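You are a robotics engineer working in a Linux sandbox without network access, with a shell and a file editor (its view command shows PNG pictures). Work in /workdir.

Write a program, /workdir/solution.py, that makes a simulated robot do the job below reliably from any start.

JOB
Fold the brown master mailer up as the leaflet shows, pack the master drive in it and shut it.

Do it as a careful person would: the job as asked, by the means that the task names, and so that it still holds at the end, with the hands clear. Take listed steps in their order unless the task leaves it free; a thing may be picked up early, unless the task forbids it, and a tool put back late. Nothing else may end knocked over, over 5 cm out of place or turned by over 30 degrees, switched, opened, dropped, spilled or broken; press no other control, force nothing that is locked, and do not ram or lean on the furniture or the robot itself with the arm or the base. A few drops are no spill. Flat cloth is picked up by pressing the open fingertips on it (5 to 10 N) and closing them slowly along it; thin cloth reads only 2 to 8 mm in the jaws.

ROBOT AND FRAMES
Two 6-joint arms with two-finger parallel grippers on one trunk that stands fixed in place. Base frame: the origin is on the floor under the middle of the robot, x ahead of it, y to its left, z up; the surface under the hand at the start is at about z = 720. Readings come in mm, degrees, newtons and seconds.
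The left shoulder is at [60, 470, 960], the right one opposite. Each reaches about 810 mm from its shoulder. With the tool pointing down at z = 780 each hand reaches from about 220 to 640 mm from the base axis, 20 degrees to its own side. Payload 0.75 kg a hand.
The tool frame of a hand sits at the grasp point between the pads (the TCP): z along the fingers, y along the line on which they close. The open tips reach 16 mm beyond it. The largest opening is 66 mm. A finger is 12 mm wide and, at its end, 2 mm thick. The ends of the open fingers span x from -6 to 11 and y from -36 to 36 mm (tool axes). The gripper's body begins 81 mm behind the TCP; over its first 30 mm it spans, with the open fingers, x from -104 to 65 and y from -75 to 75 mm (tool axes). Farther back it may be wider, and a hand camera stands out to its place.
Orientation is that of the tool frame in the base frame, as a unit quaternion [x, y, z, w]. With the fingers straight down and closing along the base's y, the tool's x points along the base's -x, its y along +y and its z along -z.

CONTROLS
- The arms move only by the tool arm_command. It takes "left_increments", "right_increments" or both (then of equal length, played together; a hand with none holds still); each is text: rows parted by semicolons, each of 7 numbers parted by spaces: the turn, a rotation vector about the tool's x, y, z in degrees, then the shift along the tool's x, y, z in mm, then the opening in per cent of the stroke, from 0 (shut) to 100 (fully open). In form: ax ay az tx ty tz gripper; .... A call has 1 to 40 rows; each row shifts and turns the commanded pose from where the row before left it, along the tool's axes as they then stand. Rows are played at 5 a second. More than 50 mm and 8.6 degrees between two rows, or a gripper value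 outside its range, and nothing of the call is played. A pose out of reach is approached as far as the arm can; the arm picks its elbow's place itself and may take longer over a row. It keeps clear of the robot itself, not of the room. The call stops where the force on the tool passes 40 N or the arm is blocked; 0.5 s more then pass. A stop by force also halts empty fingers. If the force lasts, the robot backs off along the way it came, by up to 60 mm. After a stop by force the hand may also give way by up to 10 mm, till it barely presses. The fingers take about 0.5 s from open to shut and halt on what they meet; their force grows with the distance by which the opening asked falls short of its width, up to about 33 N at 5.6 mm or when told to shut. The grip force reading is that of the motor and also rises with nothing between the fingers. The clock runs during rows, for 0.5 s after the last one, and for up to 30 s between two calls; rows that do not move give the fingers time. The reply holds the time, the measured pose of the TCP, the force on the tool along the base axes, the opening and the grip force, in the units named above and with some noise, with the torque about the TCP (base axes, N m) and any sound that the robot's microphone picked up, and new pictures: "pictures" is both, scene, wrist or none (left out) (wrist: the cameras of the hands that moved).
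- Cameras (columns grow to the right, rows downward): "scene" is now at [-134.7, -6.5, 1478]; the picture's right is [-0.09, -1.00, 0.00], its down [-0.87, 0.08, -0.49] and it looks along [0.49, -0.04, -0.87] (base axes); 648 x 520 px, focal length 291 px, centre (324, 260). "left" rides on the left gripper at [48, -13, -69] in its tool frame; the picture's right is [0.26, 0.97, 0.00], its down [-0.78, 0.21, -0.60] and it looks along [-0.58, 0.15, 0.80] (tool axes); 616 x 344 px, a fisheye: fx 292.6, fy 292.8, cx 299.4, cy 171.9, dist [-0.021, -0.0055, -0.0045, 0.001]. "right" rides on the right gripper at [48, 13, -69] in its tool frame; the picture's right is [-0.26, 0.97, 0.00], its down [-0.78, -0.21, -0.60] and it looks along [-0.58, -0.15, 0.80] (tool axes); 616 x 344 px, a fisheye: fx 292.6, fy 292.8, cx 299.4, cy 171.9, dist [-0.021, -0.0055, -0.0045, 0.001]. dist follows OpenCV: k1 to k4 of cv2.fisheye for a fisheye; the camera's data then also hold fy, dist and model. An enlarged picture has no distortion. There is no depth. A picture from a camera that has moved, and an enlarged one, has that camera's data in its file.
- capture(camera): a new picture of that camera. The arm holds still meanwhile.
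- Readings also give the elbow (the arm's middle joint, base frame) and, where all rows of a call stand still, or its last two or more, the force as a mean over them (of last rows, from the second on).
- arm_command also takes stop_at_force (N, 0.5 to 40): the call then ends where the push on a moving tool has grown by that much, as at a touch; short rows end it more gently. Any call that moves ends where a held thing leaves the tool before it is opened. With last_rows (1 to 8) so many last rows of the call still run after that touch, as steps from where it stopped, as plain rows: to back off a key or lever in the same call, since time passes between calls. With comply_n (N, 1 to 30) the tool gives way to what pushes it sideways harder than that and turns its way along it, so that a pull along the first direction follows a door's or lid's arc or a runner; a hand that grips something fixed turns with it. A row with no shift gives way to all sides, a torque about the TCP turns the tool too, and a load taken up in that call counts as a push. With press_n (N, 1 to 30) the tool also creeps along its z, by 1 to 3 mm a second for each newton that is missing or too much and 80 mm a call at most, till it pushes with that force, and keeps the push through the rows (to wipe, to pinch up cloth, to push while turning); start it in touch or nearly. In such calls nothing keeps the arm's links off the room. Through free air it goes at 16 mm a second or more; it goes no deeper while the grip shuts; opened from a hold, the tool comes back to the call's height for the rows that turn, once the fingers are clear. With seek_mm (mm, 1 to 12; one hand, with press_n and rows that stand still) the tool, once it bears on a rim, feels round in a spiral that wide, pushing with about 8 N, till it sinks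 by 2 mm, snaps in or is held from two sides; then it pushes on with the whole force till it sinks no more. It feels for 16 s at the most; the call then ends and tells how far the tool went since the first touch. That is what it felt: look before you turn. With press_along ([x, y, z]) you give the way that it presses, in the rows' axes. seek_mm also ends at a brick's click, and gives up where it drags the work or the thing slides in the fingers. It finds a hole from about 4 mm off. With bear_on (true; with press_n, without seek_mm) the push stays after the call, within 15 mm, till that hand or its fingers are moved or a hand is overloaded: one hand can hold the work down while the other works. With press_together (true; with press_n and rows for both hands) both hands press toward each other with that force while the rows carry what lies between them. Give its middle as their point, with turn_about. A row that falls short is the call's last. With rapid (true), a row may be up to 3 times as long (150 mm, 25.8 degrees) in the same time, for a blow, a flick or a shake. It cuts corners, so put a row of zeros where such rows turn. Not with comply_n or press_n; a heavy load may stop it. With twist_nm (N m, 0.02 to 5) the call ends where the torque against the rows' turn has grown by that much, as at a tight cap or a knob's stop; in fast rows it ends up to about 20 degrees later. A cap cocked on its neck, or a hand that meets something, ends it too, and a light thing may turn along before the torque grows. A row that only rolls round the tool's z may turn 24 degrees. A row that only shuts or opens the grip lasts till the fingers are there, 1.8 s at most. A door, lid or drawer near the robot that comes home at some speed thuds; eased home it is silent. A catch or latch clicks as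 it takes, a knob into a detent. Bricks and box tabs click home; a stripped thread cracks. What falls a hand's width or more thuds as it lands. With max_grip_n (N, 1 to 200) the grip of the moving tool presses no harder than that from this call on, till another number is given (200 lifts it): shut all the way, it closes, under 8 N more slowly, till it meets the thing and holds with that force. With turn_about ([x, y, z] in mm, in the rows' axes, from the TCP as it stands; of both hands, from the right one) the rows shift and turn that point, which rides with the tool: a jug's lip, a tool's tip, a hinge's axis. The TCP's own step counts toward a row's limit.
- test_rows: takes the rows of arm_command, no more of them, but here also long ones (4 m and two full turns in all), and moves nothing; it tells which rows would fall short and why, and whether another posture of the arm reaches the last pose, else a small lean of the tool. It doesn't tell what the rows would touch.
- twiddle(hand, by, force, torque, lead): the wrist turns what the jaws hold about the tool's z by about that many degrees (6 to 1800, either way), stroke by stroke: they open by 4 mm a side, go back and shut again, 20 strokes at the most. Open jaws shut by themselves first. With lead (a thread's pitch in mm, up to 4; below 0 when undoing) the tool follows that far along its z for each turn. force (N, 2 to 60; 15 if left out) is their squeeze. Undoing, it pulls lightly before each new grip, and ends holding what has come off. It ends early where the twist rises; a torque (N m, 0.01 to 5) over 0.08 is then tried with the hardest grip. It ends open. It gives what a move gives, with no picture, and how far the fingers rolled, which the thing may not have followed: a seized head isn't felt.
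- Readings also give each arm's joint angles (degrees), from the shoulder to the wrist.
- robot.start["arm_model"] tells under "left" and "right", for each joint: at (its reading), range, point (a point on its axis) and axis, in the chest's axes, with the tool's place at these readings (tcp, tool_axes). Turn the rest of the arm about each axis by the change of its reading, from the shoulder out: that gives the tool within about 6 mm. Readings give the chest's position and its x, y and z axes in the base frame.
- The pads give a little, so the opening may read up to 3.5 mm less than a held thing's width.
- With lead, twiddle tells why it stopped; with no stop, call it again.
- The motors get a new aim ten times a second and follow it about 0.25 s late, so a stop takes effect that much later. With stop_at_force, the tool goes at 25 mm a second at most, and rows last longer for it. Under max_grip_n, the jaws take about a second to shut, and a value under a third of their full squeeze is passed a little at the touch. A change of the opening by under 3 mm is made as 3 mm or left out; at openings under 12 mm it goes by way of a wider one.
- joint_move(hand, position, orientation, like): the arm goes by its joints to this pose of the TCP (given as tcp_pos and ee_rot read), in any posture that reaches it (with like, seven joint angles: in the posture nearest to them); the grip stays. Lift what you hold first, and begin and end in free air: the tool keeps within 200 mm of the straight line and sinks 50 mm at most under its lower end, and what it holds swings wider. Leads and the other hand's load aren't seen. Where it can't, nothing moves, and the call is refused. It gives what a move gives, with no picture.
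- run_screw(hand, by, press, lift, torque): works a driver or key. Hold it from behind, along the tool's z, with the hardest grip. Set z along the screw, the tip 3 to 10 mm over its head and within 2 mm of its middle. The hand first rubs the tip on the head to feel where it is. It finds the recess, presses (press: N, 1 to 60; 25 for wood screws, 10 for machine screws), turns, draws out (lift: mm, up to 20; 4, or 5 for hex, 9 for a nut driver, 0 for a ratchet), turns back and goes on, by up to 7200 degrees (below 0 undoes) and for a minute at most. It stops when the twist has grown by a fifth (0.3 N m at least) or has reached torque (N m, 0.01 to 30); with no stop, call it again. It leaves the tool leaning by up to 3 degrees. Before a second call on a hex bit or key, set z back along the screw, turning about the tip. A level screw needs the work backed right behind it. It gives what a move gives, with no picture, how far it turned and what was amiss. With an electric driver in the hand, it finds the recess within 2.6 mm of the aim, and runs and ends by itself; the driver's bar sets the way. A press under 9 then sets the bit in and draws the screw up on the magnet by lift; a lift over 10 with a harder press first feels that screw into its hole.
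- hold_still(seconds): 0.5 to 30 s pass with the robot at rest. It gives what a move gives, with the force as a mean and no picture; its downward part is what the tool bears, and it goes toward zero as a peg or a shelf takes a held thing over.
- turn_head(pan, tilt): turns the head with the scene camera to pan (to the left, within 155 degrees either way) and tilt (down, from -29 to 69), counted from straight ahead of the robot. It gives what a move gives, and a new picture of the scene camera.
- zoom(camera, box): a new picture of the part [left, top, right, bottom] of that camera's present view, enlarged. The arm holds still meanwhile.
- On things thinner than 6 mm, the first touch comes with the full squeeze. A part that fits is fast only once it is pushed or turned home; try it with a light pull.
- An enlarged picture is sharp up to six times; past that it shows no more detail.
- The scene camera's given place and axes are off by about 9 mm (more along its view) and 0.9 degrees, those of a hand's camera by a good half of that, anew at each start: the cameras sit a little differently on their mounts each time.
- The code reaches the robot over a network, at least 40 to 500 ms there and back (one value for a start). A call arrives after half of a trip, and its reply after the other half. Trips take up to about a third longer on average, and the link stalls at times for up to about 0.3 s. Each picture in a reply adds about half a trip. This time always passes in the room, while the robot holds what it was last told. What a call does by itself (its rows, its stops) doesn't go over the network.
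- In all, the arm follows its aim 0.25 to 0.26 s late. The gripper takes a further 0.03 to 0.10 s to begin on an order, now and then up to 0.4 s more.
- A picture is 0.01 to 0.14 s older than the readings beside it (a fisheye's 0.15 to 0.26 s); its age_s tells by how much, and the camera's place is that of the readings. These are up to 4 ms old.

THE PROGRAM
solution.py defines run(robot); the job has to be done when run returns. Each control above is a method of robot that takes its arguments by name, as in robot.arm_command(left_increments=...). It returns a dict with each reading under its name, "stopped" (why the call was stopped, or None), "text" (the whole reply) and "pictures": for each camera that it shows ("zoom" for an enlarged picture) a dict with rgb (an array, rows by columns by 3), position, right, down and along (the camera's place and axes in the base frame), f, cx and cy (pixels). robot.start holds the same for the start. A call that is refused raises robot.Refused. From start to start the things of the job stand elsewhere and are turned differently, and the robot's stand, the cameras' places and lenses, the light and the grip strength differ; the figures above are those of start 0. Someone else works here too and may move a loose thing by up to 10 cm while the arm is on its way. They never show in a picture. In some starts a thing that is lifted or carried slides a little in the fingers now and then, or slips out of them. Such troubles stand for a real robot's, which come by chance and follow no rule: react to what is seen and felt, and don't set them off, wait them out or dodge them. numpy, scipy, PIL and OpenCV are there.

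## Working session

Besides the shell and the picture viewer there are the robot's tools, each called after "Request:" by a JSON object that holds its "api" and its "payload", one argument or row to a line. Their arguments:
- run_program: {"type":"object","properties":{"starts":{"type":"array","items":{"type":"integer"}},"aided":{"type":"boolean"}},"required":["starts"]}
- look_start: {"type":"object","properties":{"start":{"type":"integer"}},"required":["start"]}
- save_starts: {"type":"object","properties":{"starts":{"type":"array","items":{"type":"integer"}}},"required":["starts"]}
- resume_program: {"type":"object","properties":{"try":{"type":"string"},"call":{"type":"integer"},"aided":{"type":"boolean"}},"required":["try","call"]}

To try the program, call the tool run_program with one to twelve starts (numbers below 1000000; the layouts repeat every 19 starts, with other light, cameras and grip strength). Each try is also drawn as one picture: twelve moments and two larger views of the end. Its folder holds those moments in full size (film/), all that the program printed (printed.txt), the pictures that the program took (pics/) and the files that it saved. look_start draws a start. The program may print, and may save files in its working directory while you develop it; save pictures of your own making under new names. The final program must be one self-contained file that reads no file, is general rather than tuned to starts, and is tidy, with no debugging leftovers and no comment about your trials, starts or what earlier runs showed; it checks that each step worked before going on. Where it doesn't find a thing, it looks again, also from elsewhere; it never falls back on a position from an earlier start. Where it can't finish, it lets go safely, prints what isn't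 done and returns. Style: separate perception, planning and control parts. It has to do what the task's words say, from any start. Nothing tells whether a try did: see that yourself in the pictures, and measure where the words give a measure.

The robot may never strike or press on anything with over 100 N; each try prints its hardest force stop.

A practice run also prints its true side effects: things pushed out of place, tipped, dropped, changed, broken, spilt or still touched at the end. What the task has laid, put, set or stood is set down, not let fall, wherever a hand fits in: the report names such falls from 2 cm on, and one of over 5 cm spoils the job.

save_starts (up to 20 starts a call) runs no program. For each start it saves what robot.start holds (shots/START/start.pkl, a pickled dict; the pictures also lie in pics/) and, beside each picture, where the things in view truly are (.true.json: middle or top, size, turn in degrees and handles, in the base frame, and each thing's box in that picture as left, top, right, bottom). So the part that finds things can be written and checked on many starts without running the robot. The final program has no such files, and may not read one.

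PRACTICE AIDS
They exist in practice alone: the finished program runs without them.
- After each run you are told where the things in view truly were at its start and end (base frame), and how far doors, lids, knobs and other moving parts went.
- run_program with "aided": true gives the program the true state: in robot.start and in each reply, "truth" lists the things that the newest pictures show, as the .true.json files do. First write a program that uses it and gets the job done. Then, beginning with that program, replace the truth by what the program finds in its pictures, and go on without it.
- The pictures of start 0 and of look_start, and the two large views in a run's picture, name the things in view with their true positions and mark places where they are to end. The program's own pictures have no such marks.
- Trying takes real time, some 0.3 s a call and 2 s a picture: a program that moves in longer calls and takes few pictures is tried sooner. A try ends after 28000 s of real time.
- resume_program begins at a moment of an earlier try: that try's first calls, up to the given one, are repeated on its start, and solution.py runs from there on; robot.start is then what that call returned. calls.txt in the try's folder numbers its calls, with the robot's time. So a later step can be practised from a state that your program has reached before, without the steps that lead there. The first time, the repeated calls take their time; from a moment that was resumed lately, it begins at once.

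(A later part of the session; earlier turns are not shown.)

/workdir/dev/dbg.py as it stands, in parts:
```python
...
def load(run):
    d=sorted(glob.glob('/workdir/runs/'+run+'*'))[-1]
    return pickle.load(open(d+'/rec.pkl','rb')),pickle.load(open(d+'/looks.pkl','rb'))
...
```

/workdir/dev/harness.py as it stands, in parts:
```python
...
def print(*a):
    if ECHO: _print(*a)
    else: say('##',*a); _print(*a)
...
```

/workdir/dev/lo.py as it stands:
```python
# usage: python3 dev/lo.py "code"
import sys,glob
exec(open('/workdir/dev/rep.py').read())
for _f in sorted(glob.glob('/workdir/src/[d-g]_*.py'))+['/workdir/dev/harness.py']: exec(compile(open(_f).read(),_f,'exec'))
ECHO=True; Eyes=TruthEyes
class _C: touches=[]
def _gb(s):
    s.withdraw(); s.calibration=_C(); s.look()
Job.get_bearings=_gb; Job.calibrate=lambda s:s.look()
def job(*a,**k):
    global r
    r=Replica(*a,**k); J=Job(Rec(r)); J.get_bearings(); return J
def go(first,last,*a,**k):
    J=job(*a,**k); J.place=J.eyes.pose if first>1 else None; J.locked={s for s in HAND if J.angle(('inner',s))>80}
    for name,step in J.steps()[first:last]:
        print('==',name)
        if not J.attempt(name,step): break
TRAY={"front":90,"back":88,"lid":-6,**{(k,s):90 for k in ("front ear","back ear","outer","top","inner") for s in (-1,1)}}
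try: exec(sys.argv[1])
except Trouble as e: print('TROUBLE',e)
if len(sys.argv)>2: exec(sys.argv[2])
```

```bash
cd /workdir; for s in 88 106 107 102 113; do echo == $s; grep "side_wall\|get_under\|seat_tabs\|right_back\|##" runs/045_start$s/out.txt | cut -c1-200 | head -12; done
```

```text
== 88
121 294 right_back_wall (378 106 -91) B=70 |r 92 129 81 e -2 -3 -3 F -3 4 -2 o0 
122 296 right_back_wall B=92 rw=2 |r 95 75 108 e 0 2 -2 F 3 -5 3 o0 
123 298 right_back_wall B=88 |r 169 101 101 e 1 1 -2 F 2 -4 2 o0 
125 301 side_wall |r 207 -4 7 e -1 -2 -2 F -2 2 -2 o0 
126 303 get_under_flap (380 107 -91 t10) lo=6 lt=2 li=2 |l -46 -54 44 e 1 -1 -1 F -2 -2 3 o2 
127 304 get_under_flap (381 109 -91 t10) |r 185 -4 6 e 4 1 -3 F -4 2 -2 o0 
128 306 get_under_flap (381 108 -91) B=87 lo=1 ro=15 rt=9 ri=8 |l -42 -53 32 e -3 0 -2 F 4 2 -9 o2 |r 181 -5 12 e 3 2 -4 F -2 0 2 o0 
129 315 side_wall (381 108 -90) rbe=90 ro=90 rt=50 |r 56 -10 77 e -2 -3 -0 F 5 -2 -1 o48 
130 317 side_wall (382 108 -90) rt=78 ri=10 |r 47 -11 61 e -1 -3 -1 F 5 -1 -1 o64 
131 320 side_wall rt=99 ri=26 |r 90 -11 31 e -1 -3 -4 F -4 3 -5 o43 
134 327 seat_tabs (371 45 -89) rbe=94 rfe=94 ro=91 rt=81 ri=84 |r 79 -7 34 e -8 -3 4 F -4 3 -6 o18 
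135 331 seat_tabs (374 46 -89) rbe=90 rfe=90 ri=100 |r 84 -7 32 e -5 0 2 F -6 3 -4 o13 heard: click, click
== 106
## laying the blank out: the drive has moved
151 356 right_back_wall B=71 |r 95 126 83 e -2 -2 -0 F -3 5 -1 o0 
152 359 right_back_wall (388 112 -92 t1) B=92 rw=2 |r 98 72 108 e 1 3 -1 F 4 -4 3 o0 
153 360 right_back_wall (388 112 -91) B=89 |r 171 100 101 e 0 4 -1 F 3 -4 2 o0 
155 363 side_wall |r 210 -9 6 e 0 -1 -3 F -1 2 -2 o0 
156 365 get_under_flap (390 115 -92 t10) lo=6 lt=2 li=2 |l -41 -58 44 e 1 1 -2 F -2 -1 3 o2 
157 366 get_under_flap (391 116 -91 t10) |r 187 -9 6 e 2 2 -3 F -3 3 -3 o0 
158 369 get_under_flap (390 114 -91) B=88 lo=1 ro=14 rt=8 ri=8 |l -38 -58 31 e -2 1 -3 F 3 2 -8 o2 |r 183 -8 12 e 3 2 -4 F -1 1 3 o0 
159 378 side_wall (392 114 -90) rbe=88 ro=74 rt=71 ri=11 |r 60 -12 77 e -1 0 -1 F 6 -4 -1 o48 
160 380 side_wall ro=77 rt=91 |r 51 -12 59 e 0 -1 -3 F 4 -3 1 o64 
161 383 side_wall (392 114 -91) rbe=89 ro=88 rt=98 ri=25 |r 94 -13 33 e -1 0 -2 F -5 2 -4 o43 
164 391 seat_tabs (376 49 -90) rbe=94 rfe=94 ro=91 rt=78 ri=88 |r 83 -11 35 e -9 -2 5 F -3 3 -6 o17 
== 107
121 316 right_back_wall |r 95 129 83 e 0 -2 -2 F -3 4 -1 o0 
122 318 right_back_wall (381 103 -92 t1) B=92 lid=-5 rw=2 |r 98 73 109 e 2 2 -1 F 4 -4 3 o0 
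123 320 right_back_wall (382 103 -92) B=90 |r 171 101 102 e 2 2 -2 F 2 -4 3 o0 
125 323 side_wall |r 210 -3 7 e 2 -1 -2 F -2 2 -1 o0 
126 324 get_under_flap (382 106 -94 t10) lo=6 lt=2 li=2 |l -44 -54 43 e 1 -1 -3 F -2 -3 3 o2 
127 326 get_under_flap (382 105 -93 t10) |r 183 0 7 e 2 0 -2 F -2 2 -2 o0 
128 328 get_under_flap (384 105 -93) B=88 lo=1 ro=14 rt=8 ri=8 |l -40 -53 31 e -1 0 -3 F 3 2 -6 o2 |r 182 -2 12 e 4 2 -4 F -1 1 4 o0 
129 337 side_wall (385 105 -92) ro=71 rt=76 ri=10 rfe=88 |r 59 -7 76 e 0 -1 -1 F 6 -2 -0 o48 
130 340 side_wall ro=72 rt=95 |r 51 -8 60 e 2 -1 -2 F 5 -1 1 o64 
131 343 side_wall rbe=89 ro=88 rt=99 ri=26 |r 93 -7 33 e 1 0 -2 F -5 3 -4 o43 
134 350 seat_tabs (371 45 -90) rbe=94 ro=91 rt=78 ri=88 rfe=94 |r 81 -5 35 e -8 -2 5 F -5 4 -7 o17 
135 353 seat_tabs (373 46 -90) rbe=90 rt=80 ri=100 rfe=90 |r 84 -4 34 e -5 0 4 F -5 3 -5 o13 heard: click, click
== 102
143 348 right_back_wall B=72 |r 96 126 80 e -4 -3 -1 F -3 5 -1 o0 
144 351 right_back_wall (379 89 -91) B=92 lid=-5 rw=2 |r 101 72 107 e 1 2 -2 F 3 -4 2 o0 
145 352 right_back_wall (379 89 -90) B=88 |r 174 97 99 e -1 -1 -2 F 2 -5 2 o0 
147 356 side_wall |r 214 -8 8 e 1 -1 -1 F -2 3 -2 o0 
148 357 get_under_flap (382 91 -90 t10) lo=6 lt=2 li=2 |l -39 -59 44 e 2 1 -2 F -2 -2 4 o2 
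149 359 get_under_flap (383 93 -90 t10) |r 191 -13 6 e 4 0 -3 F -3 2 -2 o0 
150 361 get_under_flap (382 92 -89) B=86 lo=1 ro=14 rt=9 ri=8 |l -35 -59 31 e -2 0 -3 F 4 3 -6 o2 |r 188 -14 11 e 3 0 -5 F -2 1 3 o0 
151 370 side_wall (383 93 -89) B=85 rbe=90 ro=90 rt=50 |r 62 -17 78 e -3 -2 1 F 4 -2 -1 o48 
152 372 side_wall (383 92 -89) rt=75 ri=11 |r 52 -17 62 e -2 -3 -1 F 5 -2 1 o64 
153 376 side_wall rt=96 ri=26 |r 97 -16 33 e -1 -1 -2 F -4 2 -4 o42 
156 382 seat_tabs (378 53 -89) rbe=93 rfe=94 rt=79 ri=87 |r 88 -14 35 e -8 -2 5 F -6 4 -7 o17 
157 385 seat_tabs (380 54 -89) rbe=90 rfe=90 rt=80 ri=100 |r 91 -14 33 e -5 0 3 F -5 3 -5 o13 heard: click, click
== 113
143 360 right_back_wall |r 101 132 77 e -2 -3 -4 F -3 3 -2 o0 
144 362 right_back_wall (375 134 -92 t1) B=92 rw=2 |r 105 76 106 e 2 1 -3 F 4 -4 4 o0 
145 364 right_back_wall (375 134 -92) B=89 |r 180 105 99 e 3 2 -2 F 3 -3 3 o0 
147 367 side_wall |r 216 -8 6 e 2 -4 -3 F -2 2 -2 o0 
148 369 get_under_flap (379 136 -91 t10) lo=6 lt=2 li=2 |l -39 -51 46 e 0 3 0 F -2 -3 2 o2 
149 370 get_under_flap (380 138 -91 t10) |r 193 -10 8 e 4 -1 -1 F -3 2 -2 o0 
150 373 get_under_flap (377 137 -90) B=88 lo=1 ro=15 rt=9 ri=8 |l -36 -50 33 e -3 1 -1 F 7 4 -9 o2 |r 189 -10 11 e 3 0 -5 F -2 0 2 o0 
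151 382 side_wall (379 137 -90) rbe=88 ro=77 rt=70 ri=10 |r 65 -10 76 e -1 -1 -2 F 6 -3 0 o48 
152 384 side_wall ro=81 rt=89 |r 57 -10 59 e 1 -2 -3 F 6 -3 1 o64 
153 387 side_wall rbe=90 ro=90 rt=99 ri=25 |r 100 -13 33 e 0 -3 -2 F -5 2 -5 o43 
156 395 seat_tabs (374 52 -88) rbe=93 rfe=94 ro=91 rt=76 ri=92 |r 88 -11 33 e -6 -3 3 F -5 3 -5 o17 
157 398 seat_tabs (375 53 -88) rbe=90 rfe=90 rt=83 ri=97 |r 92 -11 32 e -3 -1 2 F -5 2 -3 o13 heard: click, click
```

```bash
cd /workdir; cat > /tmp/sides.py <<'E'
import sys,glob,re,pickle
for d in sorted(sum([glob.glob('/workdir/runs/%s_start*'%r) for r in sys.argv[1:]],[])):
    try: L=pickle.load(open(d+'/rec.pkl','rb'))
    except Exception: continue
    A={}; S=[]
    for n,kw,r in L:
        for x in r.get('truth',[]):
            if 'now' in x: A[x['name'].replace('brown master mailer ','')]=x['now']
        S.append(dict(A))
    for sd in ('right','left'):
        o=[s.get(sd+' outer wall',0) for s in S]
        i=next((i for i,a in enumerate(o) if a>40),None)
        if i is None: continue
        f=lambda s:'%3.0f %3.0f %3.0f'%tuple(s.get(sd+' '+k,0) for k in('outer wall','wall top','inner wall'))
        g=lambda s:'fe %3.0f be %3.0f F %3.0f B %3.0f'%tuple(s.get(k,0) for k in(sd+' front ear',sd+' back ear','front wall','back wall'))
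        print(d[-12:].ljust(12),sd[0],g(S[i-1]),'|',f(S[i]),g(S[i]),'|',f(S[i+1]),'|',f(S[i+2]))
E
python3 /tmp/sides.py 042 043 045
```

```text
/042_start39 r fe  91 be  81 F  89 B  87 |  79  44  83 fe  90 be  88 F  89 B  85 |  78  50  74 |  78  52  73
/042_start39 l fe  84 be  85 F  90 B  88 |  85  73  61 fe  89 be  89 F  90 B  88 |  89  87  77 |  90  72 108
/042_start46 r fe  79 be  90 F  90 B  88 |  89  98  50 fe  89 be  89 F  89 B  88 |  87  90  38 |  86  89  38
/042_start46 l fe  80 be  86 F  90 B  88 |  78  39  86 fe  89 be  89 F  90 B  88 |  89  73 101 |  90  86  94
/042_start53 r fe  91 be  87 F  90 B  87 |  88  85  76 fe  89 be  89 F  90 B  86 |  85  74  58 |  85  74  58
/042_start53 l fe  83 be  83 F  90 B  88 |  86  84  50 fe  89 be  89 F  90 B  88 |  89  95  66 |  90  72 108
/042_start56 r fe  92 be  85 F  90 B  88 |  75  85  25 fe  92 be 108 F  89 B  87 |  75  84  28 |  75  84  28
/042_start56 l fe  85 be  86 F  90 B  91 |  85  79  53 fe  89 be  89 F  90 B  91 |  89  94  67 |  91  75  93
/042_start59 r fe  90 be  86 F  90 B  87 |  75  71  45 fe  90 be 102 F  90 B  88 |  75  68  49 |  75  68  49
/042_start59 l fe  81 be  85 F  90 B  91 |  82  38  94 fe  89 be  89 F  90 B  90 |  90  70 110 |  90  80 100
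/042_start64 r fe  91 be  80 F  89 B  88 |  89  94  61 fe  89 be  90 F  89 B  85 |  86  83  48 |  86  82  47
/042_start64 l fe  83 be  84 F  90 B  88 |  86  75  62 fe  89 be  89 F  90 B  88 |  89  87  77 |  90  77 103
/042_start66 r fe  90 be  81 F  89 B  87 |  72  45  76 fe  90 be  87 F  89 B  85 |  73  46  76 |  73  46  75
/042_start66 l fe  82 be  83 F  90 B  89 |  86  82  51 fe  89 be  89 F  90 B  89 |  89  93  68 |  90  69 111
/042_start74 r fe  92 be  82 F  90 B  88 |  76  52  71 fe  92 be  90 F  89 B  86 |  76  53  69 |  76  54  68
/042_start74 l fe  92 be  83 F  90 B  88 |  86  79  54 fe  91 be  89 F  90 B  88 |  89  93  68 |  90  70 110
/043_start76 r fe  90 be  85 F  90 B  84 |  89  93  62 fe  90 be  89 F  90 B  85 |  86  82  46 |  86  82  46
/043_start76 l fe  82 be  81 F  90 B  88 |  87  85  53 fe  89 be  89 F  90 B  88 |  89  90  73 |  90  80 100
/043_start79 r fe  91 be  86 F  91 B  86 |  89  98  53 fe  89 be  89 F  90 B  86 |  86  87  40 |  86  87  40
/043_start79 l fe  84 be  83 F  90 B  88 |  87  85  52 fe  89 be  89 F  90 B  88 |  89  94  68 |  90  71 109
/043_start80 r fe  91 be  83 F  90 B  86 |  84  31 105 fe  89 be  89 F  90 B  86 |  85  62  77 |  85  62  76
/043_start80 l fe  81 be  86 F  90 B  88 |  87  82  56 fe  89 be  89 F  90 B  88 |  89  91  71 |  90  75 105
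/043_start81 r fe  90 be  87 F  90 B  84 |  89  96  60 fe  89 be  90 F  90 B  85 |  87  87  45 |  86  86  45
/043_start81 l fe  86 be  83 F  90 B  88 |  88  98  48 fe  89 be  89 F  90 B  88 |  89  93  69 |  90  72 108
/043_start82 r fe  80 be  85 F  90 B  88 |  74  76  37 fe  88 be 103 F  90 B  88 |  75  75  40 |  75  75  40
/043_start82 l fe  83 be  84 F  90 B  91 |  85  72  65 fe  89 be  89 F  90 B  90 |  89  86  79 |  90  79 102
/043_start87 r fe  92 be  87 F  90 B  87 |  76  83  28 fe  92 be 121 F  90 B  89 |  76  82  29 |  76  83  29
/043_start88 r fe  91 be  87 F  90 B  88 |  76  76  38 fe  91 be 114 F  90 B  90 |  76  76  39 |  76  76  39
/043_start89 r fe  91 be  84 F  90 B  87 |  88  66  90 fe  89 be  89 F  89 B  87 |  84  68  68 |  84  67  67
/043_start89 l fe  86 be  84 F  90 B  88 |  87  86  51 fe  89 be  89 F  90 B  88 |  89  97  63 |  90  80  85
/043_start92 r fe  91 be  88 F  89 B  88 |  82  48  84 fe  89 be  89 F  90 B  87 |  82  54  75 |  81  55  74
/043_start92 l fe  84 be  86 F  90 B  88 |  86  80  56 fe  89 be  89 F  90 B  88 |  89  97  63 |  90  80  85
045_start102 r fe  92 be  83 F  89 B  86 |  90  50   9 fe  92 be  90 F  89 B  85 |  90  75  11 |  90  96  26
045_start102 l fe  86 be  84 F  90 B  88 |  90  49  12 fe  90 be  90 F  90 B  88 |  90  74  12 |  90 100  20
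045_start106 r fe  92 be  86 F  90 B  88 |  74  71  11 fe  92 be  88 F  90 B  87 |  77  91  11 |  88  98  25
045_start106 l fe  84 be  86 F  90 B  88 |  90  50  10 fe  90 be  90 F  90 B  88 |  90  76  11 |  90 100  22
045_start107 r fe  81 be  87 F  90 B  88 |  71  76  10 fe  88 be  87 F  90 B  88 |  72  95  10 |  88  99  26
045_start107 l fe  86 be  87 F  90 B  88 |  90  51  12 fe  90 be  90 F  90 B  88 |  90  78  11 |  90 100  20
045_start110 r fe  90 be  86 F  90 B  88 |  60  85  10 fe  90 be  86 F  90 B  88 |  42  79  -0 |  60 114  -8
045_start113 r fe  92 be  86 F  90 B  88 |  77  70  10 fe  92 be  88 F  90 B  87 |  81  89  10 |  90  99  25
045_start113 l fe  83 be  86 F  90 B  88 |  90  50  11 fe  90 be  90 F  90 B  88 |  90  74  12 |  90 100  19
/045_start87 r fe  92 be  86 F  91 B  87 |  65  82  10 fe  92 be  86 F  91 B  87 |  66  98  10 |  73  43  -0
/045_start87 l fe  84 be  85 F  90 B  88 |  90  49   9 fe  90 be  90 F  90 B  88 |  90  74  10 |  89  99  23
/045_start88 r fe  91 be  86 F  90 B  87 |  90  50  10 fe  91 be  90 F  90 B  86 |  90  78  10 |  90  99  26
/045_start88 l fe  85 be  85 F  90 B  88 |  90  47  11 fe  90 be  90 F  90 B  88 |  90  76  11 |  90 100  20
```

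```bash
cd /workdir; cat src/b_model.py; cat /tmp/sw.py; wc dev/lo.py
```

```text
# ======================================================================
# The mailer and the drive: u runs to the right, v towards the lid, z up from the table
# ======================================================================

CARD = 3.0
MID = CARD / 2
HALF_LENGTH, HALF_WIDTH, WALL = 88.3, 56.5, 53.0
LID_HINGE, TUCK_HINGE, TUCK_END = 109.6, 219.2, 266.0
EAR_HINGE, WING_HINGE, WING_EDGE, SIDE_EDGE = 84.8, 77.0, 119.5, 197.0
TOP_HINGE, INNER_HINGE = 141.2, 148.1
FRONT, BACK = -1, 1
EAR = {FRONT: "front ear", BACK: "back ear"}
DRIVE = np.vstack([block((-43, 43), (-22, 22), (5, 16)) + 5 * unit(outward)
                   for outward in block(*[(-1, 0, 1)] * 3) if outward.any()])
CUT_EDGES = {"front": block(steps(-82, 82, 2), [-109.5], [MID]),
             **{(EAR[FRONT], side): block(side * steps(94, 112, 1), [-106.5], [MID]) for side in (LEFT, RIGHT)}}


def mirrored(outline):
    return [(-u, v) for u, v in reversed(outline)]


def whole(half):
    return half + mirrored(half)


def make_panels():
    """Panel name -> (parent, point on its crease, outward direction, outline in the flat blank)."""
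    panels = {
        "base": (None, None, None, whole([(88.3, -56.5), (88.3, 56.5)])),
        "front": ("base", (0, -HALF_WIDTH), (0, -1),
                  whole([(0.1, -99), (5, -100.5), (8.6, -104), (10.2, -109.5), (84.8, -109.5), (84.8, -56.5)])),
        "back": ("base", (0, HALF_WIDTH), (0, 1), whole([(84.8, 56.5), (84.8, 109.6)])),
        "lid": ("back", (0, LID_HINGE), (0, 1), whole([(77, 109.6), (77, 219.2)])),
        "tuck": ("lid", (0, TUCK_HINGE), (0, 1),
                 whole([(71.5, 219.2), (71.5, 245), (69, 254), (62, 262), (52, 266)])),
    }
    ear = [(84.8, 59.6), (132, 59.6), (135.6, 63), (135.6, 91.5), (111, 105.8), (84.8, 107.5)]
    right_half = {
        "back ear": ("back", EAR_HINGE, ear),
        "front ear": ("front", EAR_HINGE, [(u, -v) for u, v in reversed(ear)]),
        "outer": ("base", HALF_LENGTH, [(88.3, -58), (141.2, -58), (141.2, 58), (88.3, 58)]),
        "top": ("outer", TOP_HINGE, [(141.2, -54.5), (148.1, -54.5), (148.1, 54.5), (141.2, 54.5)]),
        "inner": ("top", INNER_HINGE, [(148.1, -54.5), (197, -51.3), (197, 51.3), (148.1, 54.5)]),
        "wing": ("lid", WING_HINGE, [(77, 113), (88, 114.5), (101, 128), (111, 142.5), (119.5, 158.5),
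                                     (119.5, 198), (77, 213)]),
    }
    for side in (LEFT, RIGHT):
        for name, (parent, hinge, outline) in right_half.items():
            parent = (parent, side) if parent in right_half else parent
            panels[name, side] = (parent, (side * hinge, 0), (side, 0), outline if side > 0 else mirrored(outline))
    return panels


PANELS = make_panels()


def panel_pose(name, angles):
    """Takes points of the flat blank to where they lie at these crease angles."""
    parent, hinge, outward, _ = PANELS[name]
    if parent is None:
        return np.eye(4)
    fold = turn((outward[1], -outward[0], 0), angles.get(name, 0.0), np.array([*hinge, MID]))
    return panel_pose(parent, angles) @ fold


def panel_point(name, angles, u, v, z=0.0):
    return apply(panel_pose(name, angles), (u, v, z))


def slab(outline, low, high):
    return np.array([(u, v, z) for z in (low, high) for u, v in outline], float)


SLABS = {name: slab(panel[3], 0, CARD) for name, panel in PANELS.items()}


def mailer_solids(pose, angles):
    return [apply(pose @ panel_pose(name, angles), corners) for name, corners in SLABS.items()]

def trial(seed,side=RIGHT,verbose=False,back=None,ang0={}):
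    rng=np.random.default_rng(seed)
    if side==RIGHT:
        ang={"front":90,"back":back or rng.uniform(84,90),"lid":-6,("front ear",1):rng.uniform(80,93),("back ear",1):rng.uniform(80,91),("front ear",-1):83,("back ear",-1):85}
        pose=(rng.uniform(375,392),rng.uniform(40,140),rng.uniform(-93,-88))
    else:
        ang={"front":90,"back":89,"lid":-6,**{(k,1):90 for k in ("front ear","back ear","outer","top","inner")},("front ear",-1):rng.uniform(80,93),("back ear",-1):rng.uniform(80,91)}
        pose=(376,48,-90)
    ang.update(ang0)
    J=job(12,pose=pose,drive=(500,-250,-90),ang=ang,seed=seed,err=1.3,mucard=MU); J.place=J.eyes.pose; J.locked={-side} if side==LEFT else set()
    g=globals(); say0=g['say']
    if not verbose: g['say']=lambda *a:None
    hist=[]; t0=r.tick; idx=[r.cq[r.cr.index((k,side))] for k in ('outer','top','inner','back ear','front ear')]
    def tick(): t0(); hist.append(np.degrees(r.d.qpos[idx]))
    r.tick=tick; res='ok'
    try: J.side_wall(side)
    except Trouble as e: res=str(e)[:20]
    H=np.array(hist); s=H[:,:3].sum(1)
    at=lambda v:H[np.argmax(s>v)][:3].round() if (s>v).any() else None
    _print(seed,res,'B%.0f'%ang['back'],'160:',at(160),'180:',at(180),'200:',at(200),'ears max',H[:,3:].max(0).round(),'peak %.0f'%r.peak,flush=True)
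    g['say']=say0; return J
MU=.5
_s=say; say=lambda *a:None
 21  80 948 dev/lo.py
```

```bash
cd /workdir; cat dev/lo.py; ls dev; grep -n "def hand_solids" -A22 src/c_arm.py; grep -n "^TIP\|^OPEN_HAND" src/*.py
```

```text
# usage: python3 dev/lo.py "code"
import sys,glob
exec(open('/workdir/dev/rep.py').read())
for _f in sorted(glob.glob('/workdir/src/[d-g]_*.py'))+['/workdir/dev/harness.py']: exec(compile(open(_f).read(),_f,'exec'))
ECHO=True; Eyes=TruthEyes
class _C: touches=[]
def _gb(s):
    s.withdraw(); s.calibration=_C(); s.look()
Job.get_bearings=_gb; Job.calibrate=lambda s:s.look()
def job(*a,**k):
    global r
    r=Replica(*a,**k); J=Job(Rec(r)); J.get_bearings(); return J
def go(first,last,*a,**k):
    J=job(*a,**k); J.place=J.eyes.pose if first>1 else None; J.locked={s for s in HAND if J.angle(('inner',s))>80}
    for name,step in J.steps()[first:last]:
        print('==',name)
        if not J.attempt(name,step): break
TRAY={"front":90,"back":88,"lid":-6,**{(k,s):90 for k in ("front ear","back ear","outer","top","inner") for s in (-1,1)}}
try: exec(sys.argv[1])
except Trouble as e: print('TROUBLE',e)
if len(sys.argv)>2: exec(sys.argv[2])
an1.py
an2.py
an3.py
an4.py
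an5.py
an6.py
an7.py
an8.py
cal.py
ctl.py
dbg.py
e1.py
e10.py
e11.py
e12.py
e13.py
e2.py
e3.py
e4.py
e5.py
e6.py
e7.py
e8.py
e9.py
fit0.py
geo.py
harness.py
he_004_start12.pkl
he_004_start5.pkl
kin.py
lay.py
lib0.py
lo.py
mc.py
mk.sh
mon.py
plat.py
rect.py
rep.py
sh.sh
sk.py
sleeves.json
tab.py
v0.py
v1.py
x.py
18:def hand_solids(gap):
19-    """Convex parts of a hand in its tool frame; the first two are the fingertips."""
20-    return [np.vstack([block(xs, finger * (np.array(ys) + gap / 2), [z]) for z, xs, ys in FINGER_SECTIONS[i:i + 2]])
21-            for i in (0, 1) for finger in (1, -1)] + HAND_BODY
22-
23-
24-OPEN_HAND = np.unique(np.vstack([filled(part) for part in hand_solids(STROKE)]), axis=0)
25-
26-
27-class Kinematics:
28-    """Forward and inverse kinematics of one arm, from the robot's own arm model."""
29-
30-    def __init__(self, model, chest):
31-        self.home = np.array(model["at"])[JOINTS]
32-        self.points = np.array(model["point"])[JOINTS] + chest
33-        self.axes = np.array([unit(model["axis"][j]) for j in JOINTS])
34-        self.limits = np.array(model["range"])[JOINTS]
35-        left, _, right = np.linalg.svd(np.array(model["tool_axes"]).T)
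36-        self.tool = frame(left @ right, np.array(model["tcp"]) + chest)
37-
38-    def corrected(self, offsets):
39-        """The same arm, with joints that truly stand by these angles beyond their readings."""
40-        arm = copy.copy(self)
src/c_arm.py:7:TIP = np.array([3.0, 0.0, 16.0])
src/c_arm.py:24:OPEN_HAND = np.unique(np.vstack([filled(part) for part in hand_solids(STROKE)]), axis=0)
```

```bash
cd /workdir; sed -n 1,18p src/c_arm.py; cat dev/rep.py
```

```text
# ======================================================================
# The arms
# ======================================================================

HAND = {LEFT: "left", RIGHT: "right"}
TIP = np.array([3.0, 0.0, 16.0])
STROKE = 66.0
JOINTS = [0, 1, 3, 4, 5, 6]
STIFFNESS = np.radians([80, 265, 227, 60, 100, 30]) * 1000  # N mm per degree
BENCH = on_table(380, 30, -90)  # the middle of the space that both hands reach, with axes like the mailer's
PLATFORM = block((60, 178), (-380, 380), (760, 833))
HAND_BODY = [block((-27, 27), (-76, 76), (-102, -72)), block((-30, 30), (-30, 30), (-230, -100)),
             block((-115, -25), (-24, 24), (-144, -97)), block((25, 66), (-22, 22), (-93, -62))]
FINGER_SECTIONS = [(16, (-2, 8), (0, 1.5)), (-20, (-15, 15.3), (4, 18)), (-75, (-26, 35), (5, 32))]


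def hand_solids(gap):
# local replica of robot + blank (design aid)
import mujoco, pickle, json, sys, os
for _f in ('a_math','b_model','c_arm'): exec(open('/workdir/src/%s.py'%_f).read())
from scipy.spatial import ConvexHull
def pname(n): return n if isinstance(n,str) else ('l ' if n[1]<0 else 'r ')+n[0]
TN={'front':'front wall','back':'back wall','lid':'lid','tuck':'tuck flap','front ear':'front ear','back ear':'back ear','outer':'outer wall','top':'wall top','inner':'inner wall','wing':'lid wing'}
def tname(n): return 'brown master mailer '+(TN[n] if isinstance(n,str) else HAND[n[1]]+' '+TN[n[0]])
def S(v): return ' '.join('%.6f'%x for x in np.ravel(v))
def quat(R): q=Rotation.from_matrix(R).as_quat(); return S([q[3],*q[:3]])
LEN={'front':170,'back':170,'lid':154,'tuck':143,'front ear':48,'back ear':48,'outer':116,'top':109,'inner':109,'wing':100}
class Refused(Exception): pass
class Replica:
    Refused=Refused
    def __init__(s,start=12,pose=None,drive=None,ang={},seed=0,err=0.,kcrease=2.8e-5,mucard=.5):
        st=pickle.load(open('/workdir/shots/%d/start.pkl'%start,'rb')); tr={x['name']:x for x in json.load(open('/workdir/shots/%d/pics/000_scene.true.json'%start))['things']}
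        s.rng=np.random.default_rng(seed); b=tr['brown master mailer']; d=tr['master drive']
        pose=pose or (*b['centre'][:2],b['yaw']); drive=drive or (*d['centre'][:2],d['yaw'])
        s.kin={h:Kinematics(st['arm_model'][h],np.array([0,0,960.])) for h in ('left','right')}
        meshes=[]; 
        def mesh(V): meshes.append('<mesh name="m%d" vertex="%s"/>'%(len(meshes),S(np.array(V)/1000))); return 'm%d'%(len(meshes)-1)
        def body(n):
            par,p,o,out=PANELS[n]; out=np.array(out,float); k=n if isinstance(n,str) else n[0]
            parts=[out]
            if k=='inner': parts=[out[np.abs(out[:,0])<199]]
            if 'ear' in k: out[:,1]=np.sign(out[:,1])*np.maximum(np.abs(out[:,1]),62.5)
            if k=='front': parts=[out[(out[:,0]>9)],out[out[:,0]<-9],np.array([(-10,-56.5),(10,-56.5),(10,-100),(-10,-100)])]; parts[0]=np.r_[parts[0],[[10,-56.5]]]; parts[1]=np.r_[parts[1],[[-10,-56.5]]]
            x='<body name="%s"'%pname(n)+(' pos="%s" quat="%s"><freejoint name="box"/>'%(S([pose[0]/1e3,pose[1]/1e3,.72]),quat(turn((0,0,1),pose[2])[:3,:3])) if par is None else
               '><joint name="%s" pos="%s" axis="%s" armature="4e-5" damping=".004" stiffness="%f" frictionloss="%f" solreffriction=".004 1" solimpfriction=".999 .9999 .001"/>'%(pname(n),S([p[0]/1e3,p[1]/1e3,.0015]),S([o[1],-o[0],0]),kcrease*LEN[k]*57.3,kcrease*LEN[k]*7.5))
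            for i,P in enumerate(parts): x+='<geom name="%s#%d" type="mesh" mesh="%s" density="170" friction="%f .002 .0001" rgba=".75 .55 .33 1"/>'%(pname(n),i,mesh([(*q,z) for q in P for z in (0,3)]),mucard)
            return x+''.join(body(c) for c in PANELS if PANELS[c][0]==n)+'</body>'
        def box(nm,x,y,z,c='.25 .25 .28'): return '<geom name="%s" type="box" pos="%s" size="%s" rgba="%s 1" mass=".05" friction=".6 .002 .0001"/>'%(nm,S([np.mean(a)/1e3 for a in (x,y,z)]),S([abs(a[1]-a[0])/2e3 for a in (x,y,z)]),c)
        arms='';act=''; s.mount={}
        for h,K in s.kin.items():
            x=''
            for j in range(6):
                x+='<body name="%s%d" gravcomp="1"><joint name="%s%d" pos="%s" axis="%s" armature="%f" damping="%f" solreffriction=".004 1" solimpfriction=".98 .99 .001" frictionloss=".1"/><inertial pos="%s" mass=".3" diaginertia=".001 .001 .001"/>'%(h,j,h,j,S(K.points[j]/1e3),S(K.axes[j]),[.1,.3,.2,.03,.03,.02][j],STIFFNESS[j]*57.3e-3*.09,S(K.points[j]/1e3))
                if j in(1,2,4): x+='<geom name="%s link%d" type="capsule" fromto="%s" size="%f" rgba=".3 .3 .35 1"/>'%(h,j,S([K.points[j]/1e3,(K.points[{1:2,2:4}[j]] if j<4 else (K.points[4]+K.points[5])/2)/1e3]),.028)
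                act+='<position name="%s%d" joint="%s%d" kp="%f"/>'%(h,j,h,j,STIFFNESS[j]*57.3e-3)
            E=frame(spin(err*s.rng.normal(0,1,3)*[.6,.6,3]),err*s.rng.normal(0,1,3)*[1.2,1.2,.8]); s.mount[h]=E; T=K.tool@E
            x+='<body name="%s tool" gravcomp="1" pos="%s" quat="%s">'%(h,S(T[:3,3]/1e3),quat(T[:3,:3]))
            x+=box(h+' rail',(-25,25),(-75,75),(-100,-75))+box(h+' motor',(-25,25),(-28,28),(-140,-100))+box(h+' d405',(-113,-60),(-22,22),(-142,-98),'.6 .6 .65')+box(h+' mount',(-60,-25),(-18,18),(-130,-100))+box(h+' cam',(25,65),(-22,22),(-93,-70),'.2 .3 .6')
            for g in (1,-1):
                x+='<body name="%s f%d" gravcomp="1"><joint name="%s f%d" type="slide" axis="0 %d 0" range="0 .033" armature=".5" damping="60"/>'%(h,g,h,g,g)
                sec=[(16,-2,10,0,2),(0,-6,13,0,9),(-50,-24,33,5.5,29),(-75,-24,33,8,30)]
                for i in range(3): x+='<geom name="%s finger%d_%d" type="mesh" mesh="%s" mass=".02" friction="1 .005 .0001" condim="4" rgba=".15 .15 .15 1"/>'%(h,g,i,mesh([(a,g*b,z) for z,x0,x1,y0,y1 in sec[i:i+2] for a in (x0,x1) for b in (y0,y1)]))
                x+='</body>'
            act+='<position name="%s g" joint="%s f1" kp="24000" forcerange="-66 66"/>'%(h,h)
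            arms+=x+'</body>'*7
        xml='''<mujoco><compiler angle="radian"/><option timestep=".001" integrator="implicitfast" cone="elliptic" impratio="100"/>
<default><geom solref=".004 1" solimp=".98 .999 .0005"/></default><asset>%s</asset><worldbody>
<geom name="table" type="plane" pos="0 0 .72" size="1 1 .1" friction=".5 .002 .0001" rgba=".45 .6 .45 1"/>%s%s%s%s
<body name="drive" pos="%s" quat="%s"><freejoint name="drive"/><geom name="drive" type="box" size=".048 .027 .0105" mass=".12" friction=".5 .002 .0001" rgba="1 .45 .1 1"/></body></worldbody>
<contact>%s</contact><equality>%s</equality><actuator>%s</actuator></mujoco>'''
        card=body('base')
        xml=xml%(''.join(meshes),box('platform',(-100,178),(-380,380),(760,833),'.5 .5 .5'),box('leaflet',(625,630),(-500,500),(720,960),'.9 .9 .85'),card,arms,S([drive[0]/1e3,drive[1]/1e3,.7306]),quat(turn((0,0,1),drive[2])[:3,:3]),
            ''.join('<exclude body1="%s f1" body2="%s f-1"/><exclude body1="%s4" body2="%s tool"/><exclude body1="%s2" body2="%s4"/>'%((h,)*6) for h in s.kin),''.join('<joint joint1="%s f1" joint2="%s f-1" solref=".004 1"/>'%(h,h) for h in s.kin),act)
        m=s.m=mujoco.MjModel.from_xml_string(xml); d=s.d=mujoco.MjData(m)
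        s.cr=[n for n in PANELS if n!='base']; s.cq=np.array([m.joint(pname(n)).qposadr[0] for n in s.cr]); s.cj=np.array([m.joint(pname(n)).id for n in s.cr]); s.a0=np.array([ang.get(n,0.) for n in s.cr],float); d.qpos[s.cq]=np.radians(s.a0)
        s.jq={h:m.joint(h+'0').qposadr[0] for h in s.kin}; s.jd={h:m.joint(h+'0').dofadr[0] for h in s.kin}; s.ja={h:m.actuator(h+'0').id for h in s.kin}
        s.cmd={h:K.tool.copy() for h,K in s.kin.items()}; s.q={h:K.home.copy() for h,K in s.kin.items()}; s.g={h:66. for h in s.kin}; s.gs=dict(s.g); s.latched=set(); s.events=[]; s.touch={}; s.old={}; s.peak=0
        for h in s.kin: d.qpos[s.jq[h]+6:s.jq[h]+8]=.033; s.aim(h,s.q[h]); s.fric(h)
        s.owner=[m.geom(i).name.split(' ')[0] if m.geom(i).name.split(' ')[0] in s.kin else None for i in range(m.ngeom)]
        s.film=[]; s.wait(.3); s.start=s.reply(); s.start['arm_model']=st['arm_model']; s.start['pictures']=st['pictures']
    def aim(s,h,q): s.d.ctrl[s.ja[h]:s.ja[h]+6]=np.radians(q-s.kin[h].home)
    def fric(s,h):
        sag,band=s.kin[h].droop(s.q[h]); i=s.jd[h]; s.d.qfrc_applied[i:i+6]=sag*STIFFNESS/1e3; s.m.dof_frictionloss[i:i+6]=band*STIFFNESS/1e3
    def tick(s):
        d=s.d
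        for h in s.kin: s.gs[h]+=np.clip(s.g[h]-s.gs[h],-2.6,2.6); d.ctrl[s.ja[h]+6]=(s.gs[h] if s.gs[h]>0 else -3)/2e3
        a=np.degrees(d.qpos[s.cq]); e=a-s.a0; y=np.where(e*s.a0>=0,17+.626*np.abs(s.a0),17+.2*np.abs(s.a0)); ov=np.abs(e)-y
        s.a0+=np.sign(e)*(np.maximum(ov,0)*.02/4.5/1.626+np.maximum(ov-9,0)/1.626*.3)
        sp=s.a0.copy()
        for sd_ in (LEFT,RIGHT):
            ii=[s.cr.index((k,sd_)) for k in ('outer','top','inner')]
            if sd_ not in s.latched and abs(a[ii[0]]-90)<8 and abs(a[ii].sum()-270)<4: s.latched.add(sd_); s.events.append('click'); s.m.jnt_stiffness[s.cj[ii]]=3
            if sd_ in s.latched: sp[ii]=90
        s.m.qpos_spring[s.cq]=np.radians(sp); mujoco.mj_step(s.m,d,20)
    def forces(s):
        F={h:np.zeros(3) for h in s.kin}; f=np.zeros(6); d=s.d
        for i in range(d.ncon):
            c=d.contact[i]; o=s.owner[c.geom1],s.owner[c.geom2]
            if not(o[0] or o[1]): continue
            mujoco.mj_contactForce(s.m,d,i,f); w=c.frame.reshape(3,3).T@f[:3]
            if o[0]: F[o[0]]-=w
            if o[1]: F[o[1]]+=w
            if f[0]>.3:
                n=[s.m.geom(g).name.split('#')[0] for g in (c.geom1,c.geom2)]; n=[x.replace('left ','L.').replace('right ','R.').replace('finger1_','f+').replace('finger-1_','f-') for x in n]
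                n=[x[:-1] if x[2:4] in('f+','f-') else x for x in n]; k='/'.join(n if o[0] else n[::-1]); s.touch[k]=max(s.touch.get(k,0),f[0])
        return F
    def wait(s,t):
        for i in range(int(t/.02)): s.tick()
    def read(s,h): return np.degrees(s.d.qpos[s.jq[h]:s.jq[h]+6])+s.kin[h].home
    def bpose(s,n): b=s.d.body(n); return frame(b.xmat.reshape(3,3),b.xpos*1e3)
    def truth(s):
        T=s.bpose('base'); out=[dict(name='brown master mailer',centre=list(apply(T,[0,0,1.5])),yaw=round(yaw_of(T),1),tilt=round(np.degrees(np.arccos(min(1,T[2,2])))))]
        D=s.bpose('drive'); out.append(dict(name='master drive',centre=list(D[:3,3]),yaw=yaw_of(D),tilt=round(np.degrees(np.arccos(min(1,D[2,2]))))))
        for n,i in zip(s.cr,s.cq):
            p=PANELS[n][1]; v={'back ear':83.5,'front ear':-83.5}.get(n[0],p[1])
            out.append(dict(name=tname(n),now=np.degrees(s.d.qpos[i]),pivot=list(apply(s.bpose(pname(n)),[p[0],v,1.5]))))
        return out
    def reply(s,stopped=None):
        F=s.forces(); r=dict(stopped=stopped,time=s.d.time,truth=s.truth(),pictures={},text=' '.join(s.events+([stopped] if stopped else [])+['%s:%.0f'%kv for kv in s.touch.items() if kv[0] not in s.old or kv[1]>s.old[kv[0]]*1.4+2])); s.events=[]; s.old=s.touch; s.touch={}
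        r['chest position']=[0,0,960.]
        for h,K in s.kin.items():
            q=s.read(h); T=K.chain(q)[0]
            r.update({h+'_tcp_pos':list(T[:3,3]),h+'_ee_rot':list(Rotation.from_matrix(T[:3,:3]).as_quat()),h+'_wrist_force':list(F[h]),h+'_opening':s.d.qpos[s.jq[h]+6]*2e3,h+'_joint angles':list(np.insert(q,2,0))})
        s.film.append(s.d.qpos.copy()); return r
    def follow(s,Q,G,dt=.2):
        n=int(round(dt/.02)); F0=s.forces()
        for i in range(len(next(iter(Q.values())))):
            for h in Q:
                if G: s.g[h]=G[h][i]
            for k in range(n):
                for h in Q: s.aim(h,s.q[h]+(Q[h][i]-s.q[h])*(k+1)/n)
                s.tick()
                if k%3==2:
                    F=s.forces(); f=max(np.linalg.norm(F[h]) for h in Q); s.peak=max(s.peak,f)
                    if f>40:
                        for h in Q: s.q[h]=s.read(h); s.cmd[h]=s.kin[h].chain(s.q[h])[0]; s.aim(h,s.q[h])
                        s.wait(.5); return s.reply('force')
            for h in Q: s.q[h]=Q[h][i]; s.fric(h)
        s.wait(.7); return s.reply()
    def arm_command(s,pictures='none',**kw):
        Q={};G={}
        for h,K in s.kin.items():
            if h+'_increments' not in kw: continue
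            rows=np.array([[float(x) for x in r.split()] for r in kw[h+'_increments'].split(';')]); q=s.q[h]; Q[h]=[]; G[h]=rows[:,6]*.66
            if len(rows)>40 or np.linalg.norm(rows[:,:3],axis=1).max()>8.6 or np.linalg.norm(rows[:,3:6],axis=1).max()>50: raise Refused('rows')
            for r in rows:
                s.cmd[h]=s.cmd[h]@frame(spin(r[:3]),r[3:6]); q,e=K.solve(s.cmd[h],q)
                if e>.5 or (q<K.limits[:,0]).any() or (q>K.limits[:,1]).any(): s.events.append('LIMIT %s %s'%(h,q.round()))
                q=np.clip(q,*K.limits.T); Q[h].append(q)
        return s.follow(Q,G)
    def joint_move(s,hand,position,orientation,like=None):
        T=frame(Rotation.from_quat(orientation).as_matrix(),position); K=s.kin[hand]; q,e=K.solve(T,np.array(like)[JOINTS] if like is not None else s.q[hand])
        if e>.5 or (q<K.limits[:,0]).any() or (q>K.limits[:,1]).any(): raise Refused('joint_move %s'%q.round())
        s.cmd[hand]=T; n=int(np.abs(q-s.q[hand]).max()/12)+4
        return s.follow({hand:[s.q[hand]+(q-s.q[hand])*(i+1)/n for i in range(n)]},None)
    def hold_still(s,seconds): s.wait(seconds); return s.reply()
    def capture(s,camera): r=s.reply(); r['pictures']={'scene':s.start['pictures']['scene']}; return r
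    def zoom(s,camera,box): return s.reply()
    def turn_head(s,pan,tilt): return s.capture('scene')
    def render(s,k,eye=(-260,-330,300),at=(0,0,50),f=1.25,w=440,h=330):
        d=mujoco.MjData(s.m); d.qpos[:]=s.film[k]; mujoco.mj_kinematics(s.m,d); b=d.body('base'); T=on_table(*b.xpos[:2]*1e3,yaw_of(b.xmat.reshape(3,3)))
        E=apply(T,eye); z=unit(apply(T,at)-E); x=unit(np.cross(z,[0,0,1])); y=np.cross(z,x); X,Y=np.meshgrid(np.arange(w)-w/2,np.arange(h)-h/2)
        V=z*f*w+X[...,None]*x+Y[...,None]*y; V/=np.linalg.norm(V,axis=2,keepdims=True); gid=np.zeros(w*h,np.int32); D=np.zeros(w*h); N=np.zeros(w*h*3)
        s.m.geom_group[s.m.geom('platform').id]=3; s.m.geom_group[s.m.geom('leaflet').id]=3
        mujoco.mj_multiRay(s.m,d,E/1e3,V.ravel(),np.array([1,1,1,0,0,0],np.uint8),1,-1,gid,D,N,w*h,10.)
        N=N.reshape(h,w,3); gid=gid.reshape(h,w); im=s.m.geom_rgba[gid][...,:3]*(.55+.45*np.abs(N@unit([-.5,.3,.8])))[...,None]+.05
        bid=s.m.geom_bodyid[gid]; ed=(bid!=np.roll(bid,1,0))|(bid!=np.roll(bid,1,1)); im[ed]*=.3
        im=(np.clip(im,0,1)*255).astype(np.uint8)[...,::-1].copy(); cv2.putText(im,str(k),(4,16),0,.55,(255,255,255),2); return im
    def sheet(s,ks,n=3,**kw):
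        ims=[s.render(k,**kw) for k in ks]
        while len(ims)%n: ims.append(ims[0]*0)
        cv2.imwrite('/workdir/pics/t.png',np.vstack([np.hstack(ims[i:i+n]) for i in range(0,len(ims),n)]))
```

```bash
cd /workdir; grep -B6 -A16 "held thing left" runs/045_start113/out.txt | cut -c1-170 | head -60; grep -n "drive" runs/045_start101/out.txt runs/045_start106/out.txt runs/045_start87/out.txt | cut -c1-200 | grep "   drive\|##"
```

```text
177 460 wing |l -93 72 122 e 1 1 -0 F 2 -1 -6 o2 
178 468 wing (371 55 -88) lw=107 |l -64 49 125 e 0 -2 0 F 2 3 1 o2 
179 475 wing (372 55 -88) lw=58 |l -155 80 176 e -1 1 1 F 1 3 1 o56 
   see 180 sh 0.94 d(4.1 4.5 -0.4) lw 59/58
181 477 wing |l -119 69 124 e -1 -1 2 F -1 -1 -2 o56 
182 480 wing (375 53 -90) lw=130 lid=-12 |l -60 68 121 e -7 3 -2 F 5 5 -1 o24 
183 482 wing lw=153 lid=-8 |l -60 68 121 e -7 3 -2 F -1 -1 1 o11 stopped in row 1 (left hand): the held thing left the tool; the commanded pose is now the measured one
## folding the left wing: a move was stopped (stopped in row 1 (left hand): the held thing left the tool; the commanded pose is now the measured one)
184 483 join 
185 485 draw_back (376 52 -90) lw=128 |l -62 68 120 e -1 1 -1 F 2 2 -1 o35 
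186 486 draw_back (376 53 -90) lw=87 lid=-10 |l -83 77 168 e 1 4 3 F -1 -4 1 o35 
187 488 rise (376 53 -89) |l -127 75 164 e -1 1 -1 F -2 -4 2 o35 
188 492 withdraw (375 53 -89) |l -267 -62 242 e 1 -1 2 F -1 -3 -1 o64 
189 493 join 
190 495 draw_back (375 54 -89) |r 47 -53 29 e 0 -1 -0 F -2 2 -2 o26 
191 496 draw_back |r 68 -52 73 e -1 0 -1 F 5 -3 2 o26 
192 499 rise |r 171 -51 153 e -2 2 3 F 3 -3 1 o26 
193 502 withdraw |r 312 -71 239 e 0 0 -1 F 2 -3 0 o66 
   see 194 sh 0.96 d(4.8 4.4 -0.7) lw 87/87
195 508 steady |l -183 -23 130 e 2 0 0 F 0 -1 -2 o0 |r 92 -66 112 e -2 -3 0 F -3 2 0 o39 
   see 196 sh 0.96 d(4.7 4.3 -0.2) 
197 512 steady (371 54 -89) |r 45 -51 29 e 0 -3 -5 F -1 1 -7 o2 
   see 198 sh 0.96 d(4.5 4.5 -0.5) 
199 519 wing |l -149 83 176 e 0 1 1 F 2 4 0 o66 
--
215 561 wing rw=-0 |r 102 74 121 e -3 2 -1 F -2 2 -0 o2 
216 569 wing (352 51 -89) rw=107 |r 76 56 125 e 0 2 -0 F -6 3 1 o2 
217 576 wing (351 51 -89) rw=58 |r 165 87 174 e 0 1 1 F -3 3 -0 o56 
   see 218 sh 0.97 d(3.5 4.8 -0.7) rw 57/58
219 578 wing |r 126 68 122 e -1 -2 0 F 0 0 -1 o56 
220 581 wing (357 55 -87 t2) lid=-13 rw=132 |r 70 69 120 e 7 6 -2 F -7 5 0 o24 
221 583 wing (357 55 -87 t1) lid=-9 rw=154 |r 70 69 120 e 6 5 -2 F 0 0 1 o11 stopped in row 1 (right hand): the held thing left the tool; the commanded pose is now the me
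## folding the right wing: a move was stopped (stopped in row 1 (right hand): the held thing left the tool; the commanded pose is now the measured one)
222 584 join 
223 586 draw_back (360 57 -89 t1) lt=82 |l -78 -3 37 e 0 -1 -0 F -3 -2 2 o32 
224 588 draw_back |l -77 -31 76 e 0 2 -2 F -4 -2 2 o32 
225 589 rise (360 57 -90 t1) |l -123 -33 150 e 0 0 -0 F -4 -2 3 o32 
226 593 withdraw |l -263 -46 242 e 0 2 2 F -1 0 2 o66 
227 594 join (360 60 -91) 
228 596 draw_back (363 70 -89) rw=100 |r 85 63 116 e 1 0 -4 F -4 4 0 o35 
229 598 draw_back (363 71 -88) rw=92 |r 109 69 160 e 2 -1 -3 F 2 -2 2 o35 
230 600 rise |r 192 69 165 e -1 1 2 F 2 -5 1 o35 
231 604 withdraw (363 71 -89) |r 330 -60 241 e 1 1 1 F 2 -3 -1 o64 
   see 232 sh 0.98 d(4.2 4.7 -0.4) rw 92/92
233 609 steady (363 71 -88) |l -142 -36 126 e -1 0 1 F -2 0 -1 o40 |r 197 -25 132 e 3 2 2 F -1 2 -0 o0 
   see 234 sh 0.93 d(4.0 4.7 -0.5) 
235 614 steady (364 69 -88) li=99 |l -81 1 37 e 2 1 0 F 1 2 -9 o8 
   see 236 sh 0.98 d(3.8 4.8 -0.6) 
237 616 slide (358 52 -88) |l -80 1 37 e -1 2 -0 F 3 1 -2 o8 
runs/045_start101/out.txt:17:   drive 555.9 -79.1 -74 ([550.0, -88.0, 730.0], -74.0, 0)
runs/045_start101/out.txt:19:   drive 555.8 -79.1 -74 ([550.0, -88.0, 730.0], -74.0, 0)
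runs/045_start101/out.txt:20:   drive 555.9 -79.1 -74 ([550.0, -88.0, 730.0], -74.0, 0)
runs/045_start101/out.txt:21:## laying the blank out: the drive is out of reach
runs/045_start101/out.txt:31:   drive 555.8 -79.1 -74 ([550.0, -88.0, 730.0], -74.0, 0)
runs/045_start101/out.txt:32:   drive 555.8 -79.1 -74 ([550.0, -88.0, 730.0], -74.0, 0)
runs/045_start101/out.txt:33:## laying the blank out: the drive is out of reach
runs/045_start101/out.txt:43:   drive 555.8 -79.1 -74 ([550.0, -88.0, 730.0], -74.0, 0)
runs/045_start101/out.txt:44:   drive 555.8 -79.1 -74 ([550.0, -88.0, 730.0], -74.0, 0)
runs/045_start101/out.txt:45:## laying the blank out: the drive is out of reach
runs/045_start101/out.txt:54:## Not done: laying the blank out, raising the back wall, raising the front wall, folding the left ears in, folding the right ears in, rolling the right side wall in, roll
runs/045_start106/out.txt:17:   drive 262.5 -157.1 54 ([261.0, -158.0, 730.0], 54.0, 0)
runs/045_start106/out.txt:19:   drive 262.5 -157.1 54 ([261.0, -158.0, 730.0], 54.0, 0)
runs/045_start106/out.txt:20:   drive 262.5 -157.1 54 ([261.0, -158.0, 730.0], 54.0, 0)
runs/045_start106/out.txt:23:   drive None ([342.0, -172.0, 730.0], 59.0, 0)
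runs/045_start106/out.txt:24:## laying the blank out: the drive has moved
runs/045_start106/out.txt:34:   drive 349.8 -171.1 59 ([348.0, -173.0, 730.0], 59.0, 0)
runs/045_start106/out.txt:35:   drive 349.7 -171.1 59 ([348.0, -173.0, 730.0], 59.0, 0)
runs/045_start106/out.txt:38:   drive 349.9 -171.0 59 ([348.0, -173.0, 730.0], 59.0, 0)
runs/045_start106/out.txt:45:   drive 496.3 -122.4 90 ([495.0, -124.0, 730.0], 89.0, 0)
runs/045_start106/out.txt:218:   drive None ([495.0, -124.0, 730.0], 89.0, 0)
runs/045_start106/out.txt:219:   drive 495.8 -123.2 89 ([495.0, -124.0, 730.0], 89.0, 0)
runs/045_start106/out.txt:222:   drive 495.8 -123.2 90 ([495.0, -124.0, 730.0], 89.0, 0)
runs/045_start106/out.txt:230:   drive 362.8 43.2 -88 ([363.0, 44.0, 733.0], -88.0, 0)
runs/045_start87/out.txt:17:   drive 263.7 -155.6 54 ([261.0, -158.0, 730.0], 54.0, 0)
runs/045_start87/out.txt:19:   drive 263.6 -155.6 54 ([261.0, -158.0, 730.0], 54.0, 0)
runs/045_start87/out.txt:20:   drive 263.6 -155.6 54 ([261.0, -158.0, 730.0], 54.0, 0)
runs/045_start87/out.txt:23:   drive 264.0 -155.3 54 ([261.0, -158.0, 730.0], 54.0, 0)
runs/045_start87/out.txt:30:   drive 499.4 -124.8 89 ([497.0, -129.0, 730.0], 89.0, 0)
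runs/045_start87/out.txt:226:   drive None ([497.0, -129.0, 730.0], 89.0, 0)
runs/045_start87/out.txt:227:   drive 497.6 -126.1 89 ([497.0, -129.0, 730.0], 89.0, 0)
runs/045_start87/out.txt:230:   drive None ([427.0, -138.0, 731.0], 86.0, 0)
runs/045_start87/out.txt:231:## packing the drive: the drive has moved
runs/045_start87/out.txt:243:   drive None ([401.0, -141.0, 730.0], 87.0, 0)
runs/045_start87/out.txt:244:   drive 402.0 -137.8 87 ([401.0, -141.0, 730.0], 87.0, 0)
runs/045_start87/out.txt:247:   drive 402.1 -138.4 88 ([401.0, -141.0, 730.0], 87.0, 0)
runs/045_start87/out.txt:255:   drive 362.3 43.7 -89 ([362.0, 43.0, 733.0], -89.0, 0)
```

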